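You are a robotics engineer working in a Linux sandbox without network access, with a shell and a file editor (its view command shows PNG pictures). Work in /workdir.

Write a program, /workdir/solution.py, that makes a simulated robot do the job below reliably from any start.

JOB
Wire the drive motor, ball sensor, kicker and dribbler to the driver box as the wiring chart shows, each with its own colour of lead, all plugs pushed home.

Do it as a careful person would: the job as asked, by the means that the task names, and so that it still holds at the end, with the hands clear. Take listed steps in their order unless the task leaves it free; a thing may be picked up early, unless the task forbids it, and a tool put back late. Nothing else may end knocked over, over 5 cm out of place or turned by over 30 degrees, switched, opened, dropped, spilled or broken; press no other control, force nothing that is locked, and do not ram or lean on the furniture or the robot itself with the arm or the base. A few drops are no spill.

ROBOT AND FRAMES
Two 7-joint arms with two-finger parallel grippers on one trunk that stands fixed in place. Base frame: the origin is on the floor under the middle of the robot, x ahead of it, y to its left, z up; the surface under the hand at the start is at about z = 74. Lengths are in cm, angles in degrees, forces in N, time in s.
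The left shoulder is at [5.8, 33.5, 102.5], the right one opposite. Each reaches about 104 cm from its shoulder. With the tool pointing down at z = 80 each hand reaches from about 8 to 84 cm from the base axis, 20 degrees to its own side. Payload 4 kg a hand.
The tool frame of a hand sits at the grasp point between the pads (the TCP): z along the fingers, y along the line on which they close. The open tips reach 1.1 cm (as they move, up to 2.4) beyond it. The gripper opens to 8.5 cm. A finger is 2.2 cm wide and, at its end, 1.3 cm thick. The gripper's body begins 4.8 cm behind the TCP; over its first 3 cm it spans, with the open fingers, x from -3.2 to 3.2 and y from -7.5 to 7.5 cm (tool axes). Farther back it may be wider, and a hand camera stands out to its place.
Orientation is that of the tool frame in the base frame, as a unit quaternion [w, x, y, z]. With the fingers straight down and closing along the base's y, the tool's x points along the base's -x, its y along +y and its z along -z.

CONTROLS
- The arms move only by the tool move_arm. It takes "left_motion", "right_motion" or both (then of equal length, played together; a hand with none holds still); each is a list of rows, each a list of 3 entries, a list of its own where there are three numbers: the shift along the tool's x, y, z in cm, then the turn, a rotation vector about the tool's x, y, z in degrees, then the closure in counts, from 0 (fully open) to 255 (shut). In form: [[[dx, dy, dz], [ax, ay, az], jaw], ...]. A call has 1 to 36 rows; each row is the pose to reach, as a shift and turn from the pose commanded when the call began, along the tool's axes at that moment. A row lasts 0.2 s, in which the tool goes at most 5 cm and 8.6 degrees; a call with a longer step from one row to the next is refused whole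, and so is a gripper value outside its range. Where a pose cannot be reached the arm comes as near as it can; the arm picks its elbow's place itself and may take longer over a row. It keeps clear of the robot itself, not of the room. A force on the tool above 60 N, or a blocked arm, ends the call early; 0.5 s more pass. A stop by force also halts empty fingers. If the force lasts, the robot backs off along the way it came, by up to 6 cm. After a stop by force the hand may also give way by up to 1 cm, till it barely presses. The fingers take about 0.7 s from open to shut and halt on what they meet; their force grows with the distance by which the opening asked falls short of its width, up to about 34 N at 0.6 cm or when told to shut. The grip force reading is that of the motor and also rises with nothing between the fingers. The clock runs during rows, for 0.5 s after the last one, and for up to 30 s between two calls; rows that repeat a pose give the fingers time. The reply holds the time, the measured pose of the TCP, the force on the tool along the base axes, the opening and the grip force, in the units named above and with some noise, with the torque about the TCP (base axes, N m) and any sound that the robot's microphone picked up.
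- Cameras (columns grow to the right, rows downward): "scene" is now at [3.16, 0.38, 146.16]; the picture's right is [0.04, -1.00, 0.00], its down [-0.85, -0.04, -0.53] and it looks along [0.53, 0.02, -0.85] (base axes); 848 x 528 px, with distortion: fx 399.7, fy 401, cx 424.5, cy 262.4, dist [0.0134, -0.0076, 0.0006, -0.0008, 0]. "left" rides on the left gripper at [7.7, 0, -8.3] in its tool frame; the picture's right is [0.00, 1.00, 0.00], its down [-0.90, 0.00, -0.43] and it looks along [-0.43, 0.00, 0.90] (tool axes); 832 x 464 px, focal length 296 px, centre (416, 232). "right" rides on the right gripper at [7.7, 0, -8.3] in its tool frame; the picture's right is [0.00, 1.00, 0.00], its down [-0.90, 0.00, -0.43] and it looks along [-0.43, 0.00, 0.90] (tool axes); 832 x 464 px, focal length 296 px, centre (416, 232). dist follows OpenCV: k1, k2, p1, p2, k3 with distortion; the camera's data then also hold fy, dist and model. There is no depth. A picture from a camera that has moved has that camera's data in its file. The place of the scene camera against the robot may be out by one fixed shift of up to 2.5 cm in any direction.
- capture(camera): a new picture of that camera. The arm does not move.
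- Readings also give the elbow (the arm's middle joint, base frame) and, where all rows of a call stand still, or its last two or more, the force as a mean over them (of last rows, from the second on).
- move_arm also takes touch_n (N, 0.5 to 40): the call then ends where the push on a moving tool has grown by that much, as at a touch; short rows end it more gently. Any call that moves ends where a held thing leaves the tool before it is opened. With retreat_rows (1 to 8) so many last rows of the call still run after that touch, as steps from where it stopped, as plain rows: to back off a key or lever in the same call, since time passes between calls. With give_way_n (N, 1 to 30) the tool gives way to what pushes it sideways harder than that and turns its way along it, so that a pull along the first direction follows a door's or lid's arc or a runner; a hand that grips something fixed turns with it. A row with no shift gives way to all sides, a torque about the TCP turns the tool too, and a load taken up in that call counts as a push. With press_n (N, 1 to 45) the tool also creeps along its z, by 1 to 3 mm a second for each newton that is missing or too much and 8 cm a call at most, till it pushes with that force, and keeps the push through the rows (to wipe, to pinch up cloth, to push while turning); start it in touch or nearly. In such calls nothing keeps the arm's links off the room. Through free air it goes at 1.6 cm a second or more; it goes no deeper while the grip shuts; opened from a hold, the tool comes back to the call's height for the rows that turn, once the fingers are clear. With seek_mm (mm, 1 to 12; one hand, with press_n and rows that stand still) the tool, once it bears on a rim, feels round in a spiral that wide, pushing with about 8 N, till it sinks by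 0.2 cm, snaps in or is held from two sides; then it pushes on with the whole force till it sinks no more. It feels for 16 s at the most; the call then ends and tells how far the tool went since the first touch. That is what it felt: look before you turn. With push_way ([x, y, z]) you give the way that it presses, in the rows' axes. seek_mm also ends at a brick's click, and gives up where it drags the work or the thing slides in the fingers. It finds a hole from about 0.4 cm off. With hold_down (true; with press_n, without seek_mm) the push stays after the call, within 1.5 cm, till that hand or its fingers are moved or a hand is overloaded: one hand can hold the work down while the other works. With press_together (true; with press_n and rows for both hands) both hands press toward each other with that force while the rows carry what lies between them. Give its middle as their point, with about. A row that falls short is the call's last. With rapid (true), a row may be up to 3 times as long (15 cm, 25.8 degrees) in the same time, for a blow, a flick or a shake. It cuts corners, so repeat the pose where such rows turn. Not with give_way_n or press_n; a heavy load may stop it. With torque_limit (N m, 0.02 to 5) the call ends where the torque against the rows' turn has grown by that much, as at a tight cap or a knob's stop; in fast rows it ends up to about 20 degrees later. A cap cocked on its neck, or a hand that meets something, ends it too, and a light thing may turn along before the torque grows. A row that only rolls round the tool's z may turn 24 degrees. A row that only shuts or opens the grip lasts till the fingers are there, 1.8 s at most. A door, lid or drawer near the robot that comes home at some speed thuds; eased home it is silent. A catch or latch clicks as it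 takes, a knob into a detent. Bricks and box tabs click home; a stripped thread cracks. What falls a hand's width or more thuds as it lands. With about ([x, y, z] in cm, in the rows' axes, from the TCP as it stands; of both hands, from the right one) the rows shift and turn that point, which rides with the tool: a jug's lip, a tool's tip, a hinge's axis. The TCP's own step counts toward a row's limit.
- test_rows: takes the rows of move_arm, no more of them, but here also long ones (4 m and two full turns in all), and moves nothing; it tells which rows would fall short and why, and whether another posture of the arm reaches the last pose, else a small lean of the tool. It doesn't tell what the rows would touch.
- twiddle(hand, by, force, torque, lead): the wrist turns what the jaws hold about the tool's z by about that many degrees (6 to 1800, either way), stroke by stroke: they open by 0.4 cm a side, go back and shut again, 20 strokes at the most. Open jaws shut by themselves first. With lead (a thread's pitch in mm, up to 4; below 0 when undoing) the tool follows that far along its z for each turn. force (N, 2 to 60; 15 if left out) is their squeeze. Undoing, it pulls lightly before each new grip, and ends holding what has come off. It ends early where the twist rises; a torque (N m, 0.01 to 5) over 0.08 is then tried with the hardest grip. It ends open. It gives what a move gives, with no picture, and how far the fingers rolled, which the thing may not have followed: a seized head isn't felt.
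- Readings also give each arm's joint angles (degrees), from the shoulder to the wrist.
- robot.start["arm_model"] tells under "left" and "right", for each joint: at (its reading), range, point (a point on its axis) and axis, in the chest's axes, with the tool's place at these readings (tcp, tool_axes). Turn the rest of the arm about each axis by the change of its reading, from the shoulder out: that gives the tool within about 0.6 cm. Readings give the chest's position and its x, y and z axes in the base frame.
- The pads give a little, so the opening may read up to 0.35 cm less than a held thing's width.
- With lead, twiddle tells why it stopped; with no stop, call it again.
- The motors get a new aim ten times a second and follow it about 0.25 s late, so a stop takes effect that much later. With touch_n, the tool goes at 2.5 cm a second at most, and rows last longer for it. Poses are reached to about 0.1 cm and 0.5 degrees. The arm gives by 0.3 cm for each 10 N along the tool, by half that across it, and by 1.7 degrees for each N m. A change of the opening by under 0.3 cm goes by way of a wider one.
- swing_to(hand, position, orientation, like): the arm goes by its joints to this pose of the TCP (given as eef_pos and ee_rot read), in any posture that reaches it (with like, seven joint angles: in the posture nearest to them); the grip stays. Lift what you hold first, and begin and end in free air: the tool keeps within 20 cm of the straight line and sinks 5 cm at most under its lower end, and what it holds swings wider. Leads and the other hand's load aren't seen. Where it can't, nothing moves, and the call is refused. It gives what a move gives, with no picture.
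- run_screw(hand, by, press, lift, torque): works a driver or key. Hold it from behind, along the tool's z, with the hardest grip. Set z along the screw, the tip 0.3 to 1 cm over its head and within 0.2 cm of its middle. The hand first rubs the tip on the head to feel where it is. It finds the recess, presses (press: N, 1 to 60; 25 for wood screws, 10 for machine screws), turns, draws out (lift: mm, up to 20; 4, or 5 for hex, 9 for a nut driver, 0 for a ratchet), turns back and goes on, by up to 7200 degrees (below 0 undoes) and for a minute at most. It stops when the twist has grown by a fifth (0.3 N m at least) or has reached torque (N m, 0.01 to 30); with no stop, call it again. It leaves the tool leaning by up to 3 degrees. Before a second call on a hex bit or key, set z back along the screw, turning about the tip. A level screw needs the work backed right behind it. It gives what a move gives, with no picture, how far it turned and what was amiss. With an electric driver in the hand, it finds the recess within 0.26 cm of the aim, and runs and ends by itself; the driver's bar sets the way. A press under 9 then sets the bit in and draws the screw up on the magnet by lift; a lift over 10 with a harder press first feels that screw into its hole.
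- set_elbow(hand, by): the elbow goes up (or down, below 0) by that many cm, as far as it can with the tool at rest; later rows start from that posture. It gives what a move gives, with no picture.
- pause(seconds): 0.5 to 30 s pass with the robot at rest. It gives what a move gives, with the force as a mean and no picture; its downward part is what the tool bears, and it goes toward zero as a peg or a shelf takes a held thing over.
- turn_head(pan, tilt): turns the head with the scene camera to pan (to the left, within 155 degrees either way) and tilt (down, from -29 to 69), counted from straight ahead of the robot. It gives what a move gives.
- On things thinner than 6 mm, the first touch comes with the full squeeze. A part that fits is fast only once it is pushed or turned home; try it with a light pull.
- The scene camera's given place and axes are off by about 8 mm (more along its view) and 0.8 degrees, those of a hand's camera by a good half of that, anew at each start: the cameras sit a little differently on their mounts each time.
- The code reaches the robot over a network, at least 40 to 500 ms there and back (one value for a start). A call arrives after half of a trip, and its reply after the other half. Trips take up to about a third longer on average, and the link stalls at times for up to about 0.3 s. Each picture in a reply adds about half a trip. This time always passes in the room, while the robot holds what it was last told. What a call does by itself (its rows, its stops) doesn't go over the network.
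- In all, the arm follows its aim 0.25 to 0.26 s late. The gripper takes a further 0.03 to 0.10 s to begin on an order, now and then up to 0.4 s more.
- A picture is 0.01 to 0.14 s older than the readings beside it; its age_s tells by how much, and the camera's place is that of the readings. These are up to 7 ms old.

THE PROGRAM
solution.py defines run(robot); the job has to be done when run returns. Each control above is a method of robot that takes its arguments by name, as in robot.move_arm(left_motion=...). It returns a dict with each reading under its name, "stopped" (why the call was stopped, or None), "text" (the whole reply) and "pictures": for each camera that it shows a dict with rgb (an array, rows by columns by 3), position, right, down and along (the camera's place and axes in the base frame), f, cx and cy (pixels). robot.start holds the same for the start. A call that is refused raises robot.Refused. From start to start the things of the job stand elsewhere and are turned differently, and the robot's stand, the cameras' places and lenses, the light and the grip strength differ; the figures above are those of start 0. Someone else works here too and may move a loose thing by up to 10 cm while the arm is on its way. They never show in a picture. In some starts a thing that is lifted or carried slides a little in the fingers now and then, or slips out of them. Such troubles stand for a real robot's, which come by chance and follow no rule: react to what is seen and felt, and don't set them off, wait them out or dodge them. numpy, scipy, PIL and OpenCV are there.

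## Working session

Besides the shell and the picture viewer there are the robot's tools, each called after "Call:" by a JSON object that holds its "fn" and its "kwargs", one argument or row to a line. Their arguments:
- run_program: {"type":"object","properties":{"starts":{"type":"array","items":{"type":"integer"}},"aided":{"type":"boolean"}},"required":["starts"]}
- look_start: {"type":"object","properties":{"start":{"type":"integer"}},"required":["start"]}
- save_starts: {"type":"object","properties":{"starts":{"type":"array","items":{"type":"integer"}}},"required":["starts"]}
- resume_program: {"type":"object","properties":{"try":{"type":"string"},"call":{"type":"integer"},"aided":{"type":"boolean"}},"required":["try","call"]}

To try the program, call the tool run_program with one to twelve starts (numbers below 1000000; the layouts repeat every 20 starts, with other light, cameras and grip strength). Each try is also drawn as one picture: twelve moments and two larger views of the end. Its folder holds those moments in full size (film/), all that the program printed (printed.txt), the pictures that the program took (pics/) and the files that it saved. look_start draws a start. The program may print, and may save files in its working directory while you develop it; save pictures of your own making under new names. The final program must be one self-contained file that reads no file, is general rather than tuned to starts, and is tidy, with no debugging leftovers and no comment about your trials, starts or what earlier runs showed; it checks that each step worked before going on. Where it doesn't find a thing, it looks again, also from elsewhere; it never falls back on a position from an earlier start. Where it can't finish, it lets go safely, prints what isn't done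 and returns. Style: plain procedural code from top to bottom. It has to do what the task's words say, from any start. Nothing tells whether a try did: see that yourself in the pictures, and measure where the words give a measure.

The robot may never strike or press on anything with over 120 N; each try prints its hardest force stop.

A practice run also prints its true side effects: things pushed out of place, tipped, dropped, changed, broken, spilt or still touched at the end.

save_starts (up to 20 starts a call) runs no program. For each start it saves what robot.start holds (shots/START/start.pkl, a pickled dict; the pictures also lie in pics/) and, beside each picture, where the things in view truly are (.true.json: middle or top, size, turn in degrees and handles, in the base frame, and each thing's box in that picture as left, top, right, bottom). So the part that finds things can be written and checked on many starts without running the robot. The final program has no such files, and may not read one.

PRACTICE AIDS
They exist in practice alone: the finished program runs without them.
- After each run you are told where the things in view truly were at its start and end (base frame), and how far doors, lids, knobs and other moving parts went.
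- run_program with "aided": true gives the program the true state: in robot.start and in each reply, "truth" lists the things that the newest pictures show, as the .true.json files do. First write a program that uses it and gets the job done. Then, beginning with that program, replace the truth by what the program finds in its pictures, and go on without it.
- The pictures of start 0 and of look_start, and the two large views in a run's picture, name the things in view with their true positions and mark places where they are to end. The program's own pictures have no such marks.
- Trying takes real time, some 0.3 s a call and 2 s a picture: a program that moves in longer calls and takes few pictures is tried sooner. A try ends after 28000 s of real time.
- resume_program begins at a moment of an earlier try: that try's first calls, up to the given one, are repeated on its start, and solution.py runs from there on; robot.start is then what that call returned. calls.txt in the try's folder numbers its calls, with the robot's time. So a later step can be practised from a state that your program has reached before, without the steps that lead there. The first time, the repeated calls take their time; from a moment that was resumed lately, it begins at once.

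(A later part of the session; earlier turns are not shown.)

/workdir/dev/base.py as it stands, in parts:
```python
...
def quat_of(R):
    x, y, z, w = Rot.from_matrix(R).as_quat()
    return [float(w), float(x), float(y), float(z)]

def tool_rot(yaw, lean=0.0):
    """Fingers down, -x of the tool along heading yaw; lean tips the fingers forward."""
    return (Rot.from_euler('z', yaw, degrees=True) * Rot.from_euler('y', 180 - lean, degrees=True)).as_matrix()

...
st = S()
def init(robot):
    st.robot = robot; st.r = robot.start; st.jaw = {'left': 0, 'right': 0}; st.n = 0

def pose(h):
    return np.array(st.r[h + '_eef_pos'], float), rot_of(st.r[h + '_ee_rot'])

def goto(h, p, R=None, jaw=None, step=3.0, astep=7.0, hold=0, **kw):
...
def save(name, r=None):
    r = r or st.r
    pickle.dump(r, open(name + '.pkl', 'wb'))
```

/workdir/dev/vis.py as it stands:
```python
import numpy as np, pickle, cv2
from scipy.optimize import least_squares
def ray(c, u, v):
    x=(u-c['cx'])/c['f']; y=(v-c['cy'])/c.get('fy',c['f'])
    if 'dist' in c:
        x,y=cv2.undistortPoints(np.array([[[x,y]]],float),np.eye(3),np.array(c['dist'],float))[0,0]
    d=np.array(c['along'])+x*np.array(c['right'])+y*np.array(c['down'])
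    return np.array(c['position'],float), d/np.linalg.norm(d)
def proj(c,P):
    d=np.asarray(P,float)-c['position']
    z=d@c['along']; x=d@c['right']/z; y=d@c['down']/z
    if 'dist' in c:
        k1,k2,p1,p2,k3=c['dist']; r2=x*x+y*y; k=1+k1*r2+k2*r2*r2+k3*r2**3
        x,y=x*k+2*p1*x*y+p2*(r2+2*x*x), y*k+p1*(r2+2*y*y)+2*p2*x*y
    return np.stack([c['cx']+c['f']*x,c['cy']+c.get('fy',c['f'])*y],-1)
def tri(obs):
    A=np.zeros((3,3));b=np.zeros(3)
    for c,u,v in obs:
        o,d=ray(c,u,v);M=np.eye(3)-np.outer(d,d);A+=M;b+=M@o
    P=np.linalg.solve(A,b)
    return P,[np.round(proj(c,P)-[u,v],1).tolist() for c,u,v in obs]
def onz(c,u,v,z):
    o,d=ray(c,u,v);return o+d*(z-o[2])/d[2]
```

Call:
{"fn": "run_program", "kwargs": {
  "starts": [0],
  "aided": true
}}

```text
start 0: the program ran to its end; ended at 57 s after 17 calls; force stops 0; side effects: none; picture: runs/004_start0/film.png
truly, at the start (base frame, cm): red lead middle [32.9, 18.1, 74.3]; red plug middle [31.0, 5.3, 74.7], turned 102.0 degrees; red plug middle [36.2, 5.6, 74.7], turned 50.0 degrees; yellow lead middle [39.9, -27.3, 74.4]; yellow plug middle [41.5, -14.2, 74.7], turned -110.0 degrees; yellow plug middle [46.5, -15.8, 74.7], turned 178.0 degrees; blue lead middle [45.1, 20.0, 74.3]; blue plug middle [46.4, 7.1, 74.7], turned -179.0 degrees; blue plug middle [51.4, 8.6, 74.7], turned 164.0 degrees; green lead middle [40.6, -13.1, 74.3]; green plug middle [40.4, -0.1, 74.7], turned 121.0 degrees; green plug middle [45.5, -1.1, 74.7], turned 90.0 degrees; wiring chart middle [74.7, -3.2, 87.3], turned -88.0 degrees
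truly, at the end (base frame, cm): red lead middle [32.9, 18.1, 74.3]; red plug middle [31.0, 5.3, 74.7], turned 102.0 degrees; red plug middle [36.2, 5.6, 74.7], turned 50.0 degrees; yellow lead middle [39.9, -27.3, 74.4]; yellow plug middle [41.5, -14.2, 74.7], turned -110.0 degrees; yellow plug middle [46.5, -15.8, 74.7], turned 178.0 degrees; blue lead middle [45.1, 20.0, 74.3]; blue plug middle [46.4, 7.1, 74.7], turned -179.0 degrees; blue plug middle [51.4, 8.6, 74.7], turned 164.0 degrees; green lead middle [40.6, -13.1, 74.3]; green plug middle [40.4, -0.1, 74.7], turned 121.0 degrees; green plug middle [45.5, -1.1, 74.7], turned 90.0 degrees
1, 107.99] [0.0, -0.001, 1.0, 0.001] [-69.6, 20.0, -91.5, 97.4, -159.8, -83.6, -24.5] [9.7, 46.51, 142.18] None []
time: 16.1
left_eef_pos: [37.96, 33.01, 107.99]
left_ee_rot: [0.0, -0.001, 1.0, 0.001]
left_force: [0.5, -1.1, 0.3]
left_torque: [-0.03, -0.03, 0.02]
left_finger_gap: 8.53
left_finger_force: 0.1
left_joint angles: [-69.6, 20.0, -91.5, 97.4, -159.8, -83.6, -24.5]
left_elbow: [9.7, 46.51, 142.18]
righ
 right 17.7 [38.02, -33.09, 108.14] [0.003, -0.001, 1.0, 0.001] [-66.4, 8.5, -74.0, 97.3, 8.2, 80.2, 171.3] [7.13, -38.67, 144.29] None [[350.0, -60.0]]
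refused it found no way there; nothing moved
every row is in reach
 left 21.3 [35.88, 4.97, 87.98] [0.06, 0.706, 0.703, -0.063] [-9.4, 47.4, -76.1, 112.8, -128.3, -54.8, 1.2] [35.93, 38.9, 131.32] None [[190.0, -220.0]]
 left 23.1 [25.18, 5.05, 88.2] [0.041, 0.903, 0.421, -0.076] [-5.5, 51.6, -87.8, 121.4, -126.8, -60.2, 22.5] [38.38, 37.27, 129.08] None [[180.0, -250.0]]
 left 27.6 [44.96, -0.02, 87.7] [0.085, -0.002, 0.996, 0.0] [18.0, 40.2, -42.7, 95.1, -137.3, -54.7, -78.0] [31.69, 25.7, 134.9] None [[270.0, -120.0]]
 left 30.6 [45.11, 29.97, 88.07] [0.085, -0.001, 0.996, 0.0] [-32.8, 27.6, -51.0, 119.3, -141.0, -38.9, -43.2] [21.6, 44.04, 139.99] None [[250.0, -160.0]]
 left 33.9 [44.74, 9.97, 87.92] [0.063, -0.702, 0.707, 0.063] [21.8, 35.8, -22.7, 93.6, -156.4, -62.0, -143.8] [28.67, 24.66, 136.86] None [[360.0, -40.0]]
 left 37.3 [37.85, 32.93, 108.22] [0.003, -0.001, 1.0, -0.002] [-70.9, 19.7, -92.5, 97.4, -160.2, -83.5, -24.1] [9.33, 46.14, 142.25] None [[250.0, -170.0]]
 right 40.7 [35.78, -4.9, 87.88] [-0.062, 0.705, -0.704, -0.061] [-10.4, 56.0, -85.7, 113.1, 60.8, 64.0, 172.6] [39.78, -40.31, 126.43] None [[360.0, -10.0]]
 right 42.6 [25.34, -5.07, 87.91] [-0.038, 0.902, -0.423, -0.081] [8.9, 91.9, -125.8, 121.3, 72.2, 110.9, 175.4] [47.69, -27.89, 101.49] None [[360.0, 0.0]]
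 right 47.0 [44.75, 0.08, 88.09] [0.087, -0.003, 0.996, -0.002] [5.6, 72.9, -96.2, 94.5, 82.2, 96.8, 79.6] [46.06, -30.75, 115.51] None [[360.0, -90.0]]
 right 49.9 [45.21, -29.86, 88.01] [0.089, 0.0, 0.996, 0.002] [-40.5, 77.4, -109.7, 119.4, 79.3, 98.7, 98.7] [36.42, -60.51, 112.33] None [[360.0, -80.0]]
 right 53.3 [44.93, -9.92, 87.91] [0.063, 0.706, 0.702, -0.064] [-2.4, 65.7, -85.7, 92.0, 66.1, 95.6, 2.0] [43.88, -35.67, 120.27] None [[290.0, -180.0]]
 right 56.5 [37.85, -33.23, 107.78] [0.002, -0.003, 1.0, 0.004] [-54.7, 50.3, -118.3, 98.2, 44.6, 105.1, 119.8] [23.38, -59.74, 129.91] None [[350.0, -60.0]]
```

```bash
cd /workdir; cat >> dev/base.py <<'EOF'

def show(h, tag=''):
    r = st.r
    print(tag, h, r['time'], r[h+'_eef_pos'], r[h+'_joint angles'], r[h+'_elbow'][2], 'F', r[h+'_force'], 'gap', r[h+'_finger_gap'], r['stopped'])

def snap(cam, name):
    r = st.robot.capture(camera=cam)
    r['state'] = {k: v for k, v in st.r.items() if k not in ('pictures', 'truth')}
    save(name, r)
    return r['pictures'][cam]
EOF
cat dev/base.py > solution.py; cat >> solution.py <<'EOF'

def run(robot):
    init(robot)
    for h, s in (('left', 1), ('right', -1)):
        goto(h, [38, 30*s, 110], tool_rot(0), hold=1); show(h)
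        st.r = robot.set_elbow(hand=h, by=134 - st.r[h+'_elbow'][2]); show(h)
        j = st.r[h + '_joint angles']
        like = j[:4] + [j[4]-180, -j[5], j[6]-180]
        try:
            st.r = robot.swing_to(hand=h, position=[38, 30*s, 110], orientation=quat_of(tool_rot(0)), like=like)
            show(h, 'swung')
        except robot.Refused as e:
            print('refused', e)
    for h, s in (('left', 1), ('right', -1)):
        for i, (p, yaw, lean) in enumerate([([38, 15, 98], 0, 20), ([42, 12, 88], 0, 30), ([45, 5, 84], 0, 10), ([45, 8, 84], -40, 15), ([45, 8, 84], 40, 15), ([46, 20, 90], 0, -5), ([46, 22, 83], 0, 35), ([46, 22, 83], -35, 10), ([46, 5, 82], 0, 35), ([48, 2, 79], 0, 10)]):
            goto(h, [p[0], p[1]*s, p[2]], tool_rot(yaw*s, lean), hold=2); show(h)
            snap(h, f'cal_{h}{i}')
        goto(h, [40, 10*s, 95], tool_rot(0))
        goto(h, [36, 36*s, 105], tool_rot(0)); show(h)
EOF
```

```text
(no output)
```

Call:
{"fn": "run_program", "kwargs": {
  "starts": [0],
  "aided": true
}}

```text
start 0: the program ran to its end; ended at 100 s after 50 calls; force stops 0; side effects: none; picture: runs/005_start0/film.png
truly, at the start (base frame, cm): red lead middle [32.9, 18.1, 74.3]; red plug middle [31.0, 5.3, 74.7], turned 102.0 degrees; red plug middle [36.2, 5.6, 74.7], turned 50.0 degrees; yellow lead middle [39.9, -27.3, 74.4]; yellow plug middle [41.5, -14.2, 74.7], turned -110.0 degrees; yellow plug middle [46.5, -15.8, 74.7], turned 178.0 degrees; blue lead middle [45.1, 20.0, 74.3]; blue plug middle [46.4, 7.1, 74.7], turned -179.0 degrees; blue plug middle [51.4, 8.6, 74.7], turned 164.0 degrees; green lead middle [40.6, -13.1, 74.3]; green plug middle [40.4, -0.1, 74.7], turned 121.0 degrees; green plug middle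 [45.5, -1.1, 74.7], turned 90.0 degrees; wiring chart middle [74.7, -3.2, 87.3], turned -88.0 degrees
truly, at the end (base frame, cm): red lead middle [32.9, 18.1, 74.3]; red plug middle [31.0, 5.3, 74.7], turned 102.0 degrees; red plug middle [36.2, 5.6, 74.7], turned 50.0 degrees; yellow lead middle [39.9, -27.3, 74.4]; yellow plug middle [41.5, -14.2, 74.7], turned -110.0 degrees; yellow plug middle [46.5, -15.8, 74.7], turned 178.0 degrees; blue lead middle [45.1, 20.0, 74.3]; blue plug middle [46.4, 7.1, 74.7], turned -179.0 degrees; blue plug middle [51.4, 8.6, 74.7], turned 164.0 degrees; green lead middle [40.6, -13.1, 74.3]; green plug middle [40.4, -0.1, 74.7], turned 121.0 degrees; green plug middle [45.5, -1.1, 74.7], turned 90.0 degrees
F [-0.1, 0.3, -0.5] gap 8.53 None
 left 43.3 [44.92, 4.93, 83.94] [2.1, 51.6, -64.2, 103.8, -115.3, -61.4, -92.5] 128.96 F [-0.9, 0.1, -0.2] gap 8.53 None
 left 45.8 [45.01, 7.94, 83.97] [-12.9, 54.2, -73.4, 114.5, -105.3, -53.7, -56.4] 127.63 F [0.3, -0.2, -0.4] gap 8.53 None
 left 49.5 [45.06, 8.06, 84.01] [8.6, 48.2, -55.9, 102.8, -118.4, -65.7, -131.3] 130.91 F [0.1, 0.2, -0.3] gap 8.53 None
 left 52.2 [46.1, 19.74, 90.16] [-24.1, 53.7, -78.3, 97.1, -130.5, -78.6, -63.8] 127.65 F [0.1, -0.6, 0.4] gap 8.53 None
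 left 55.1 [45.85, 22.19, 82.83] [-17.2, 50.0, -64.8, 141.8, -65.1, -64.2, -132.6] 130.03 F [0.9, 0.0, 0.7] gap 8.53 None
 left 58.0 [46.07, 21.99, 82.91] [-32.6, 54.1, -74.4, 118.2, -110.1, -54.3, -42.5] 127.51 F [0.7, -0.1, 0.5] gap 8.53 None
 left 61.2 [46.02, 5.04, 82.19] [18.9, 46.6, -47.5, 122.3, -80.8, -58.3, -136.1] 131.61 F [0.1, 0.4, 0.1] gap 8.53 None
 left 63.3 [47.79, 2.04, 78.77] [7.8, 57.8, -57.4, 98.2, -111.0, -58.1, -92.8] 125.33 F [0.4, -0.8, 0.6] gap 8.53 None
 left 68.4 [35.88, 36.17, 104.97] [-69.0, 42.0, -111.1, 104.8, -141.5, -92.3, -46.5] 134.38 F [-0.3, -0.4, -0.6] gap 8.53 None
 right 70.9 [37.89, -14.98, 97.94] [-28.4, 27.3, -92.1, 119.8, -127.3, -62.4, -88.1] 140.05 F [0.2, 0.4, -0.2] gap 8.52 None
 right 73.0 [42.14, -12.13, 87.99] [0.1, 34.6, -62.4, 129.9, -94.3, -53.4, -122.5] 137.51 F [-0.8, 0.6, 0.1] gap 8.52 None
 right 74.9 [44.95, -5.12, 83.94] [1.9, 52.0, -64.8, 103.9, -114.7, -62.2, -93.0] 128.76 F [-1.0, -0.5, 0.3] gap 8.52 None
 right 77.4 [45.02, -7.73, 84.03] [-12.9, 55.1, -74.5, 114.1, -105.0, -54.9, -56.5] 127.34 F [-1.1, 0.3, -0.3] gap 8.52 None
 right 81.1 [45.06, -8.13, 83.99] [8.3, 48.3, -56.4, 103.2, -117.8, -65.8, -131.8] 130.99 F [-0.2, -0.3, -0.2] gap 8.52 None
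 right 83.8 [45.99, -20.07, 90.16] [-24.7, 54.0, -79.0, 97.5, -130.3, -79.0, -64.1] 127.9 F [-0.2, -0.6, -0.6] gap 8.52 None
 right 86.6 [46.08, -21.92, 83.05] [-17.5, 50.4, -65.9, 141.3, -65.6, -64.9, -131.6] 129.68 F [0.2, -0.2, 0.6] gap 8.52 None
 right 89.5 [45.92, -22.02, 82.75] [-33.1, 55.2, -75.4, 118.7, -109.0, -55.2, -43.2] 127.19 F [0.6, 0.7, -0.9] gap 8.52 None
 right 92.6 [46.31, -4.83, 82.12] [17.9, 47.6, -49.0, 121.3, -81.5, -59.3, -134.6] 131.17 F [0.4, 0.2, -0.2] gap 8.52 None
 right 94.7 [47.82, -2.12, 79.1] [8.0, 57.0, -56.8, 98.1, -112.0, -57.8, -92.3] 125.67 F [-0.1, -0.5, -0.2] gap 8.52 None
 right 99.7 [36.01, -35.68, 105.29] [-68.2, 41.2, -110.7, 104.1, -142.1, -92.4, -46.5] 134.95 F [-0.1, -0.1, 0.1] gap 8.52 None
```

```bash
cd /workdir; head -8 runs/005_start0/printed.txt; python3 -c "
from PIL import Image
import pickle
W=Image.new('RGB',(2*832,4*464))
for k,i in enumerate([0,1,3,4,5,6,8,9]):
    r=pickle.load(open(f'runs/005_start0/cal_left{i}.pkl','rb'))
    W.paste(Image.fromarray(r['pictures']['left']['rgb']),((k%2)*832,(k//2)*464))
W.save('v/a.png')
"
```

```text
 left 1.9 [37.97, 29.9, 110.03] [-64.6, 18.3, -90.8, 93.8, 18.3, 86.5, 152.6] 142.83 F [0.6, -0.3, -0.2] gap 8.53 None
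 left 3.9 [38.03, 29.94, 110.04] [-52.9, 41.9, -112.3, 93.8, 39.1, 101.7, 123.3] 134.41 F [0.7, 0.3, -0.3] gap 8.53 None
swung left 16.4 [38.03, 30.03, 110.0] [-54.4, 39.6, -110.2, 93.8, -142.7, -99.8, -53.9] 135.38 F [0.4, -0.3, -0.4] gap 8.53 None
 right 18.3 [37.98, -30.13, 110.16] [-60.7, 7.7, -73.1, 93.7, 7.4, 84.0, 167.0] 144.54 F [-0.9, 0.8, 0.1] gap 8.52 None
 right 20.9 [38.0, -30.13, 110.15] [-52.8, 42.5, -113.1, 93.7, 39.6, 102.4, 122.9] 134.09 F [1.3, 0.3, 0.1] gap 8.52 None
swung right 36.8 [38.02, -30.0, 110.01] [-54.1, 40.3, -110.9, 93.9, -142.3, -100.2, -54.4] 135.0 F [0.9, 0.8, 0.1] gap 8.52 None
 left 39.3 [37.58, 14.99, 97.99] [-28.9, 25.1, -91.2, 120.3, -128.9, -60.5, -86.7] 140.83 F [-0.6, 0.6, 0.0] gap 8.53 None
 left 41.4 [42.35, 12.07, 88.13] [0.0, 34.2, -62.0, 129.7, -94.5, -52.7, -121.8] 137.52 F [-0.1, 0.3, -0.5] gap 8.53 None
```

View /workdir/v/a.png

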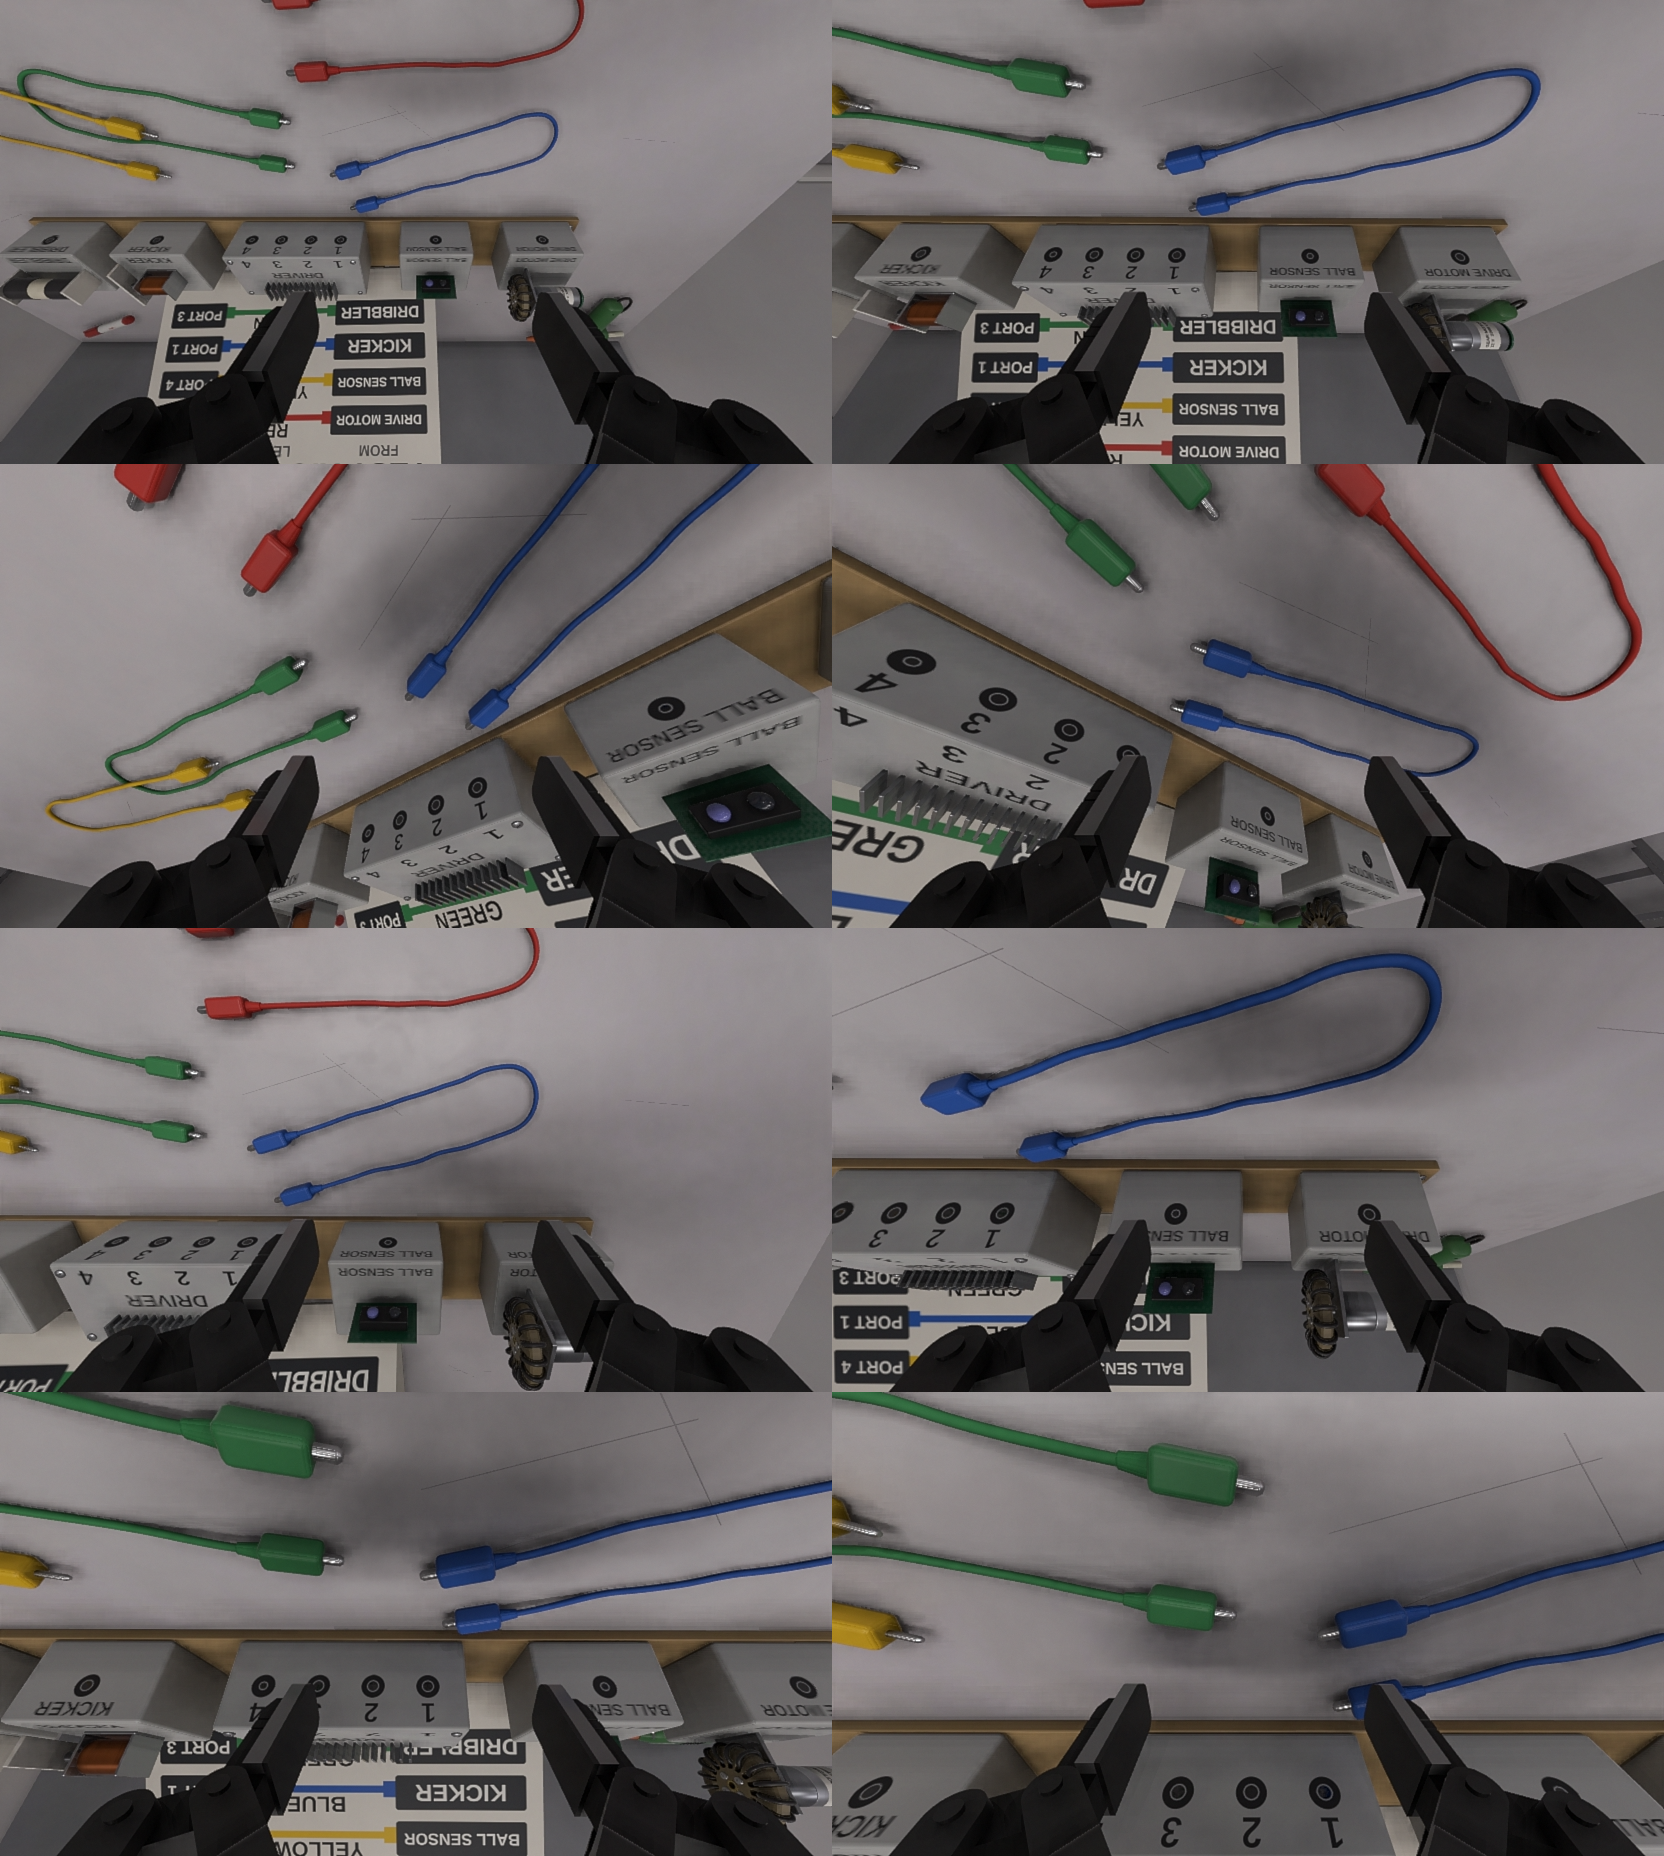

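```bash
cd /workdir; cat > dev/cal.py <<'EOF'
import sys; sys.path.insert(0,'dev')
from vis import *
from base import rot_of
from scipy.spatial.transform import Rotation as Rot
from scipy import ndimage as ndi
np.set_printoptions(precision=3,suppress=True,linewidth=150)
def corrected(c, x):
    """x: shift (cm) and turn (rad) of the camera in its own axes"""
    A=np.array([c['right'],c['down'],c['along']],float).T
    u,_,vt=np.linalg.svd(A); A=u@vt
    B=A@Rot.from_rotvec(x[3:6]).as_matrix()
    d=dict(c); d['position']=np.array(c['position'])+A@x[:3]; d['right'],d['down'],d['along']=B.T
    if len(x)>6: d['f']=c['f']*(1+x[6]); 
    if len(x)>7: d['cx']=c['cx']+x[7]; d['cy']=c['cy']+x[8]
    return d
def sample(img,uv):
    return cv2.remap(img,uv[...,0].astype(np.float32),uv[...,1].astype(np.float32),cv2.INTER_LINEAR,borderMode=cv2.BORDER_CONSTANT,borderValue=0)
RD=0.75
def find_socket(c,P,side,reach=1.5):
    g=c['rgb'].astype(np.float32).mean(2)
    up=np.array([0,0,1.]); px=0.05
    n=int((reach+1.1)/px); a=np.arange(-n,n+1)*px
    X=P+a[None,:,None]*side+a[:,None,None]*up
    if ((X-c['position'])@c['along']).min()<2: return None
    patch=sample(g,proj(c,X))
    k=np.arange(-22,23)*px; rr=np.hypot(*np.meshgrid(k,k))
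    T=np.where(rr<RD,0,1.).astype(np.float32); T[(rr>0.22)&(rr<0.38)]=0.3
    m=cv2.matchTemplate(patch,T,cv2.TM_CCOEFF_NORMED)
    _,sc,_,(j,i)=cv2.minMaxLoc(m)
    if sc<0.7: return None
    C=P+a[j+22]*side+a[i+22]*up
    th=np.linspace(0,2*np.pi,48,endpoint=False); D=np.cos(th)[:,None]*side+np.sin(th)[:,None]*up
    r=np.linspace(0.5,1.0,26)
    for it in range(3):
        prof=ndi.map_coordinates(g,proj(c,C+D[:,None]*r[None,:,None])[...,::-1].transpose(2,0,1),order=1)
        lo=np.median(prof[:,:4]); hi=np.median(prof[:,-3:])
        e=1.01-np.clip((prof-lo)/(hi-lo),0,1).sum(1)*0.02
        A=np.c_[np.cos(th),np.sin(th),np.ones(48)]; w=np.ones(48)
        for _ in range(5):
            s=np.linalg.lstsq(A*w[:,None],e*w,rcond=None)[0]; res=e-A@s; w=1/np.sqrt(1+(res/0.02)**2)
        C=C+s[0]*side+s[1]*up
    return proj(c,C),sc,s[2],np.sqrt(np.mean(res**2))
if __name__=='__main__':
    S=np.array([[53.7,y-0.3,77.7] for y in (30,17,5.4,1.8,-1.8,-5.4,-17,-30)])
    V=[(k,pickle.load(open(f'runs/005_start0/cal_{h}{i}.pkl','rb'))['pictures'][h]) for k,h in enumerate(('left','right')) for i in range(10)]
    for npar in (6,7,9):
      cal=np.zeros((2,npar))
      for rnd in range(2):
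        obs=[]
        for vi,(k,c) in enumerate(V):
            cc=corrected(c,cal[k])
            for j in range(8):
                f=find_socket(cc,S[j],np.array([0,1.,0]),1.5 if rnd==0 else 0.5)
                if f and f[3]<0.04: obs.append((vi,j,f))
        def res(x):
            ca=x[:2*npar].reshape(2,npar); P=x[2*npar:].reshape(8,3)
            cs=[corrected(c,ca[k]) for k,c in V]
            return np.concatenate([proj(cs[vi],P[j])-f[0] for vi,j,f in obs])
        sol=least_squares(res,np.r_[cal.ravel(),S.ravel()],loss='soft_l1',f_scale=0.3)
        cal=sol.x[:2*npar].reshape(2,npar); S=sol.x[2*npar:].reshape(8,3)
      r=sol.fun.reshape(-1,2)
      print(len(obs),'rms',np.sqrt((r**2).mean(0)),'\n',cal,'\n',S,np.linalg.norm(np.diff(S,axis=0),axis=1))
      if npar==6:
        for vi in range(20):
            m=[i for i,o in enumerate(obs) if o[0]==vi]
            print(vi,len(m),r[m].mean(0),r[m].std(0),np.mean([obs[i][2][1:] for i in m],0))
EOF
python3 dev/cal.py
```

```text
 ** On entry to DLASCL parameter number  4 had an illegal value
 ** On entry to DLASCL parameter number  4 had an illegal value/workdir/dev/cal.py:37: RuntimeWarning: invalid value encountered in divide
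  e=1.01-np.clip((prof-lo)/(hi-lo),0,1).sum(1)*0.02
Traceback (most recent call last):
  File "/workdir/dev/cal.py", line 53, in <module>
    f=find_socket(cc,S[j],np.array([0,1.,0]),1.5 if rnd==0 else 0.5)
  File "/workdir/dev/cal.py", line 40, in find_socket
    s=np.linalg.lstsq(A*w[:,None],e*w,rcond=None)[0]; res=e-A@s; w=1/np.sqrt(1+(res/0.02)**2)
      ~~~~~~~~~~~~~~~^^^^^^^^^^^^^^^^^^^^^^^^^^^^
numpy.linalg.LinAlgError: SVD did not converge in Linear Least Squares
```

```bash
cd /workdir; python3 - <<'EOF'
s=open('dev/cal.py').read()
s=s.replace("        e=1.01-","        if hi-lo<10: return None\n        e=1.01-")
s=s.replace("    th=np.linspace(0,2*np.pi,48","    u,v=proj(c,C)\n    if not(12<u<820 and 12<v<452): return None\n    th=np.linspace(0,2*np.pi,48")
open('dev/cal.py','w').write(s)
EOF
python3 dev/cal.py
```

```text
102 rms [0.316 0.47 ] 
 [[-0.496 -0.121  0.221  0.001  0.003 -0.003]
 [ 0.27   0.58  -0.053 -0.007  0.002 -0.008]] 
 [[ 53.871  30.051  78.276]
 [ 53.919  17.029  78.282]
 [ 53.946   5.42   78.276]
 [ 53.953   1.825  78.287]
 [ 53.971  -1.775  78.286]
 [ 53.967  -5.368  78.282]
 [ 53.994 -16.975  78.279]
 [ 54.06  -29.966  78.265]] [13.022 11.609  3.595  3.6    3.594 11.606 12.992]
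0 8 [0.118 0.197] [0.104 0.072] [0.936 0.738 0.013]
1 7 [-0.264 -0.221] [0.193 0.114] [0.944 0.744 0.006]
2 4 [0.085 0.14 ] [0.139 0.119] [0.937 0.751 0.008]
3 5 [0.313 0.135] [0.377 0.269] [0.942 0.751 0.007]
4 5 [-0.332 -0.34 ] [0.657 0.165] [0.943 0.749 0.006]
5 5 [0.288 0.201] [0.042 0.13 ] [0.939 0.741 0.013]
6 4 [-0.09  -0.532] [0.148 0.064] [0.948 0.75  0.006]
7 3 [0.227 0.189] [0.19  0.037] [0.939 0.752 0.007]
8 6 [-0.23   0.045] [0.198 0.131] [0.941 0.755 0.005]
9 4 [0.166 0.049] [0.374 0.095] [0.914 0.761 0.004]
10 8 [ 0.17  -0.015] [0.105 0.074] [0.934 0.735 0.014]
11 7 [0.151 0.358] [0.134 0.207] [0.946 0.739 0.007]
12 4 [ 0.044 -0.221] [0.073 0.081] [0.943 0.742 0.008]
13 6 [0.07  0.448] [0.126 0.256] [0.94  0.742 0.009]
14 5 [-0.152 -1.205] [0.274 0.146] [0.935 0.743 0.009]
15 5 [-0.113 -0.673] [0.152 0.085] [0.922 0.732 0.016]
16 4 [-0.449  0.782] [0.212 0.165] [0.945 0.75  0.006]
17 3 [-0.056  0.581] [0.1   0.352] [0.933 0.745 0.007]
18 5 [-0.155  0.248] [0.351 0.274] [0.945 0.747 0.005]
19 4 [ 0.047 -0.58 ] [0.09  0.125] [0.943 0.752 0.005]
102 rms [0.307 0.473] 
 [[-0.485 -0.128  0.203  0.001  0.002 -0.003  0.001]
 [ 0.287  0.579 -0.019 -0.006  0.002 -0.008 -0.002]] 
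 [[ 53.884  30.053  78.262]
 [ 53.921  17.028  78.274]
 [ 53.943   5.42   78.271]
 [ 53.949   1.827  78.284]
 [ 53.966  -1.772  78.284]
 [ 53.965  -5.365  78.277]
 [ 53.989 -16.975  78.277]
 [ 54.043 -29.97   78.267]] [13.024 11.608  3.593  3.599  3.593 11.609 12.995]
102 rms [0.243 0.441] 
 [[-0.531 -0.15   0.209  0.006  0.001 -0.003  0.001 -0.854 -1.526]
 [ 0.247  0.536 -0.031 -0.001  0.001 -0.009 -0.002 -0.535 -1.986]] 
 [[ 53.897  30.055  78.22 ]
 [ 53.941  17.028  78.23 ]
 [ 53.945   5.416  78.246]
 [ 53.953   1.815  78.26 ]
 [ 53.964  -1.788  78.264]
 [ 53.975  -5.384  78.26 ]
 [ 53.998 -16.998  78.267]
 [ 54.055 -29.994  78.277]] [13.027 11.613  3.601  3.603  3.595 11.614 12.996]
```

```bash
cd /workdir; cat > dev/col.py <<'EOF'
import sys; sys.path.insert(0,'dev')
from vis import *
import json
from collections import defaultdict
D=defaultdict(list)
def hs(px):
    px=np.asarray(px,np.float32).reshape(-1,1,3)
    h=cv2.cvtColor(px/255,cv2.COLOR_RGB2HSV).reshape(-1,3)
    return h
for s in range(20):
    d=pickle.load(open(f'shots/{s}/start.pkl','rb'))
    for cam in ('left','right','scene'):
        c=d['pictures'][cam]; im=c['rgb'].astype(np.float32)
        flat=im.reshape(-1,3); v=flat.mean(1); m=(v>70)&(np.ptp(flat,axis=1)<0.25*v)
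        w=np.median(flat[m]/v[m,None],axis=0)
        D['white'].append(np.r_[w,np.median(v[m])])
        im=im/w
        H=cv2.cvtColor(im/255,cv2.COLOR_RGB2HSV)
        if cam=='scene': continue
        for th in json.load(open(f'shots/{s}/pics/000_{cam}.true.json'))['things']:
            if 'plug' in th['name']:
                l,t,r,b=th['box']; p=H[max(t,0):b,max(l,0):r].reshape(-1,3)
                p=p[(p[:,1]>0.4)&(p[:,2]>0.15)]
                if len(p)>150: 
                    p=p.copy(); p[p[:,0]>300,0]-=360
                    D[th['name']].append(np.median(p,0))
        p=H.reshape(-1,3); p=p[(p[:,0]>22)&(p[:,0]<40)&(p[:,1]>0.35)&(p[:,2]>0.15)]
        if len(p)>500: D['wood'].append(np.r_[np.median(p,0),np.percentile(p[:,1],90)])
np.set_printoptions(precision=2,suppress=True)
for k,v in D.items(): print(k,len(v)); print(np.percentile(v,[0,5,50,95,100],axis=0).T)
EOF
python3 dev/col.py
```

```text
Traceback (most recent call last):
  File "/workdir/dev/col.py", line 22, in <module>
    l,t,r,b=th['box']; p=H[max(t,0):b,max(l,0):r].reshape(-1,3)
            ~~^^^^^^^
KeyError: 'box'
```

```bash
cd /workdir; sed -i "s/if 'plug' in th\['name'\]:/if 'plug' in th['name'] and 'box' in th:/" dev/col.py; python3 dev/col.py
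```

```text
white 60
[[  0.94   0.95   0.99   1.06   1.1 ]
 [  0.94   0.95   0.96   0.98   0.98]
 [  0.95   0.98   1.05   1.08   1.1 ]
 [101.33 112.62 135.5  179.35 203.  ]]
red plug 59
[[1.05 1.38 1.92 2.56 2.77]
 [0.51 0.53 0.62 0.67 0.69]
 [0.39 0.52 0.63 0.84 1.  ]]
yellow plug 80
[[44.84 45.09 46.   48.12 49.92]
 [ 0.59  0.62  0.7   0.75  0.76]
 [ 0.44  0.56  0.7   0.93  0.99]]
blue plug 77
[[220.56 220.8  221.35 222.14 222.33]
 [  0.52   0.55   0.64   0.67   0.69]
 [  0.45   0.46   0.57   0.75   0.82]]
green plug 52
[[133.9  133.97 135.5  136.4  136.61]
 [  0.41   0.42   0.47   0.5    0.51]
 [  0.34   0.37   0.48   0.63   0.68]]
wood 40
[[35.94 36.32 36.75 37.29 37.33]
 [ 0.39  0.4   0.41  0.42  0.43]
 [ 0.28  0.29  0.37  0.51  0.56]
 [ 0.42  0.42  0.44  0.46  0.57]]
```

```bash
cd /workdir; cat > dev/plugdim.py <<'EOF'
import sys; sys.path.insert(0,'dev')
from cal import *
from PIL import Image
CAL=np.array([[-0.496,-0.121,0.221,0.001,0.003,-0.003],[0.27,0.58,-0.053,-0.007,0.002,-0.008]])
V=[corrected(pickle.load(open(f'runs/005_start0/cal_{h}{i}.pkl','rb'))['pictures'][h],CAL[k]) for k,h in enumerate(('left','right')) for i in range(10)]
# top views rectified on the plug's axis plane
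def top(c,P,yaw,z):
    a=np.arange(-300,301)*0.012; b=np.arange(-110,111)*0.012
    e=np.array([np.cos(yaw),np.sin(yaw),0]); f=np.array([np.sin(yaw),-np.cos(yaw),0])
    X=np.array([P[0],P[1],z])+a[None,:,None]*e+b[:,None,None]*f
    uv=proj(c,X)
    im=cv2.remap(c['rgb'],uv[...,0].astype(np.float32),uv[...,1].astype(np.float32),cv2.INTER_CUBIC)
    for k in range(-3,4):
        x=int(300+k/0.012); im[::4,x]=255
    im[110,::4]=255
    return im
rows=[]
for P,yaw,vs in (((40.4,-0.1),79,(9,19,8)),((45.5,-1.1),79,(9,19,18)),((46.4,7.1),-73,(9,8,2)),((46.5,-15.8),72,(12,17,16)),((41.5,-14.2),72,(12,17,15))):
    rows.append(np.hstack([top(V[v],P,np.radians(yaw),74.7) for v in vs]))
Image.fromarray(np.vstack(rows)).save('v/a.png')
EOF
python3 dev/plugdim.py
```

```text
(no output)
```

View /workdir/v/a.png

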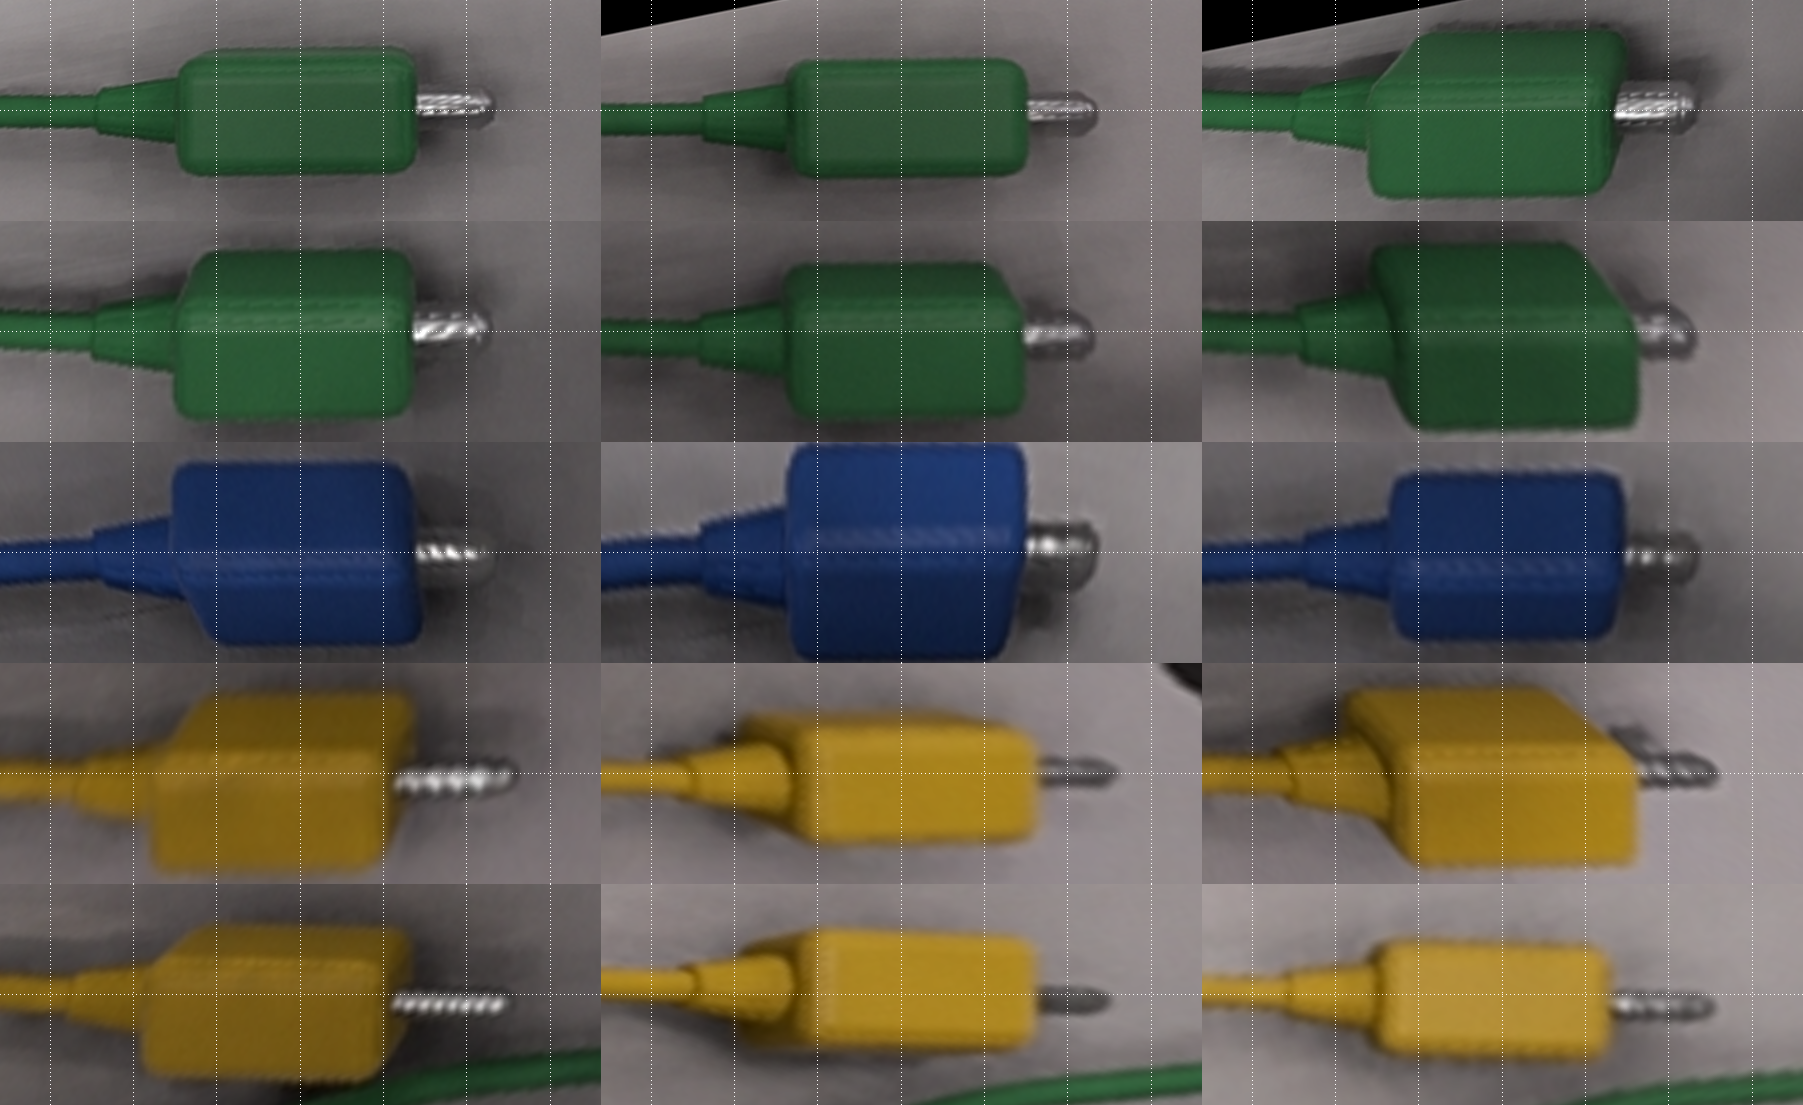

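```bash
cd /workdir; cat dev/base.py > solution.py; cat >> solution.py <<'EOF'

SOCK = {'motor': [53.871, 30.051, 78.276], 'p2': [53.953, 1.825, 78.287], 'p1': [53.946, 5.42, 78.276], 'kicker': [53.994, -16.975, 78.279]}
def plug_in(h, P, yaw, sock, tag, err=(0, 0)):
    e = np.array([np.cos(np.radians(yaw)), np.sin(np.radians(yaw)), 0])
    R = tool_rot(yaw, 10)
    tcp = np.array([P[0], P[1], 76.65]) - e * 0.55
    goto(h, tcp + [0, 0, 12], R, jaw=165)
    goto(h, tcp + [0, 0, 3], R, hold=1); show(h, 'above')
    snap(h, tag + 'a')
    goto(h, tcp, R, step=1, hold=1); show(h, 'down')
    goto(h, tcp, R, jaw=255, hold=1); show(h, 'shut'); print(st.r[h + '_finger_force'])
    p, Rm = pose(h)
    inhand = Rm.T @ (np.array([P[0], P[1], 74.7]) - p); print(inhand)
    snap(h, tag + 'b')
    goto(h, tcp + [0, 0, 8], R, step=1.5); show(h, 'up')
    R = tool_rot(0, 10)
    home = np.array(SOCK[sock]) - [1.4, 0, 0] - R @ inhand + [0, err[0], err[1]]
    goto(h, home + [-7, 0, 5], R, step=2); show(h, 'carried')
    goto(h, home + [-2, 0, 0], R, step=1.5, hold=1)
    goto(h, home + [-1.5, 0, 0], R, step=1.5, hold=1); show(h, 'before'); print(home)
    snap(h, tag + 'c')
    for k in range(10):
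        st.r = st.robot.move_arm(**{h + '_motion': [[(R.T @ [0.2, 0, 0]).tolist(), [0, 0, 0], 255]] * 3})
        print('   ', np.round(pose(h)[0] - home, 2), st.r[h + '_force'], st.r[h + '_torque'], st.r['stopped'], [l for l in st.r['text'].split('\n') if 'sound' in l or 'heard' in l or 'click' in l])
        if st.r[h + '_force'][0] < -25: break
    snap(h, tag + 'd')
    goto(h, pose(h)[0], R, jaw=175, hold=1); show(h, 'open')
    snap(h, tag + 'e')
    goto(h, pose(h)[0] + [-2, 0, 8], R, step=1.5); show(h, 'clear')
    snap(h, tag + 'f')

def run(robot):
    init(robot)
    plug_in('left', (36.2, 5.6), -87, 'motor', 'r1')
    goto('left', [36, 36, 105], tool_rot(0))
    snap('scene', 's1')
    print([t for t in robot.capture(camera='left')['truth'] if 'red' in t['name']] if 'truth' in st.r else '')
    plug_in('right', (46.4, 7.1), -73, 'kicker', 'b1')
    goto('right', [36, -36, 105], tool_rot(0))
    snap('scene', 's2')
EOF
```

```text
(no output)
```

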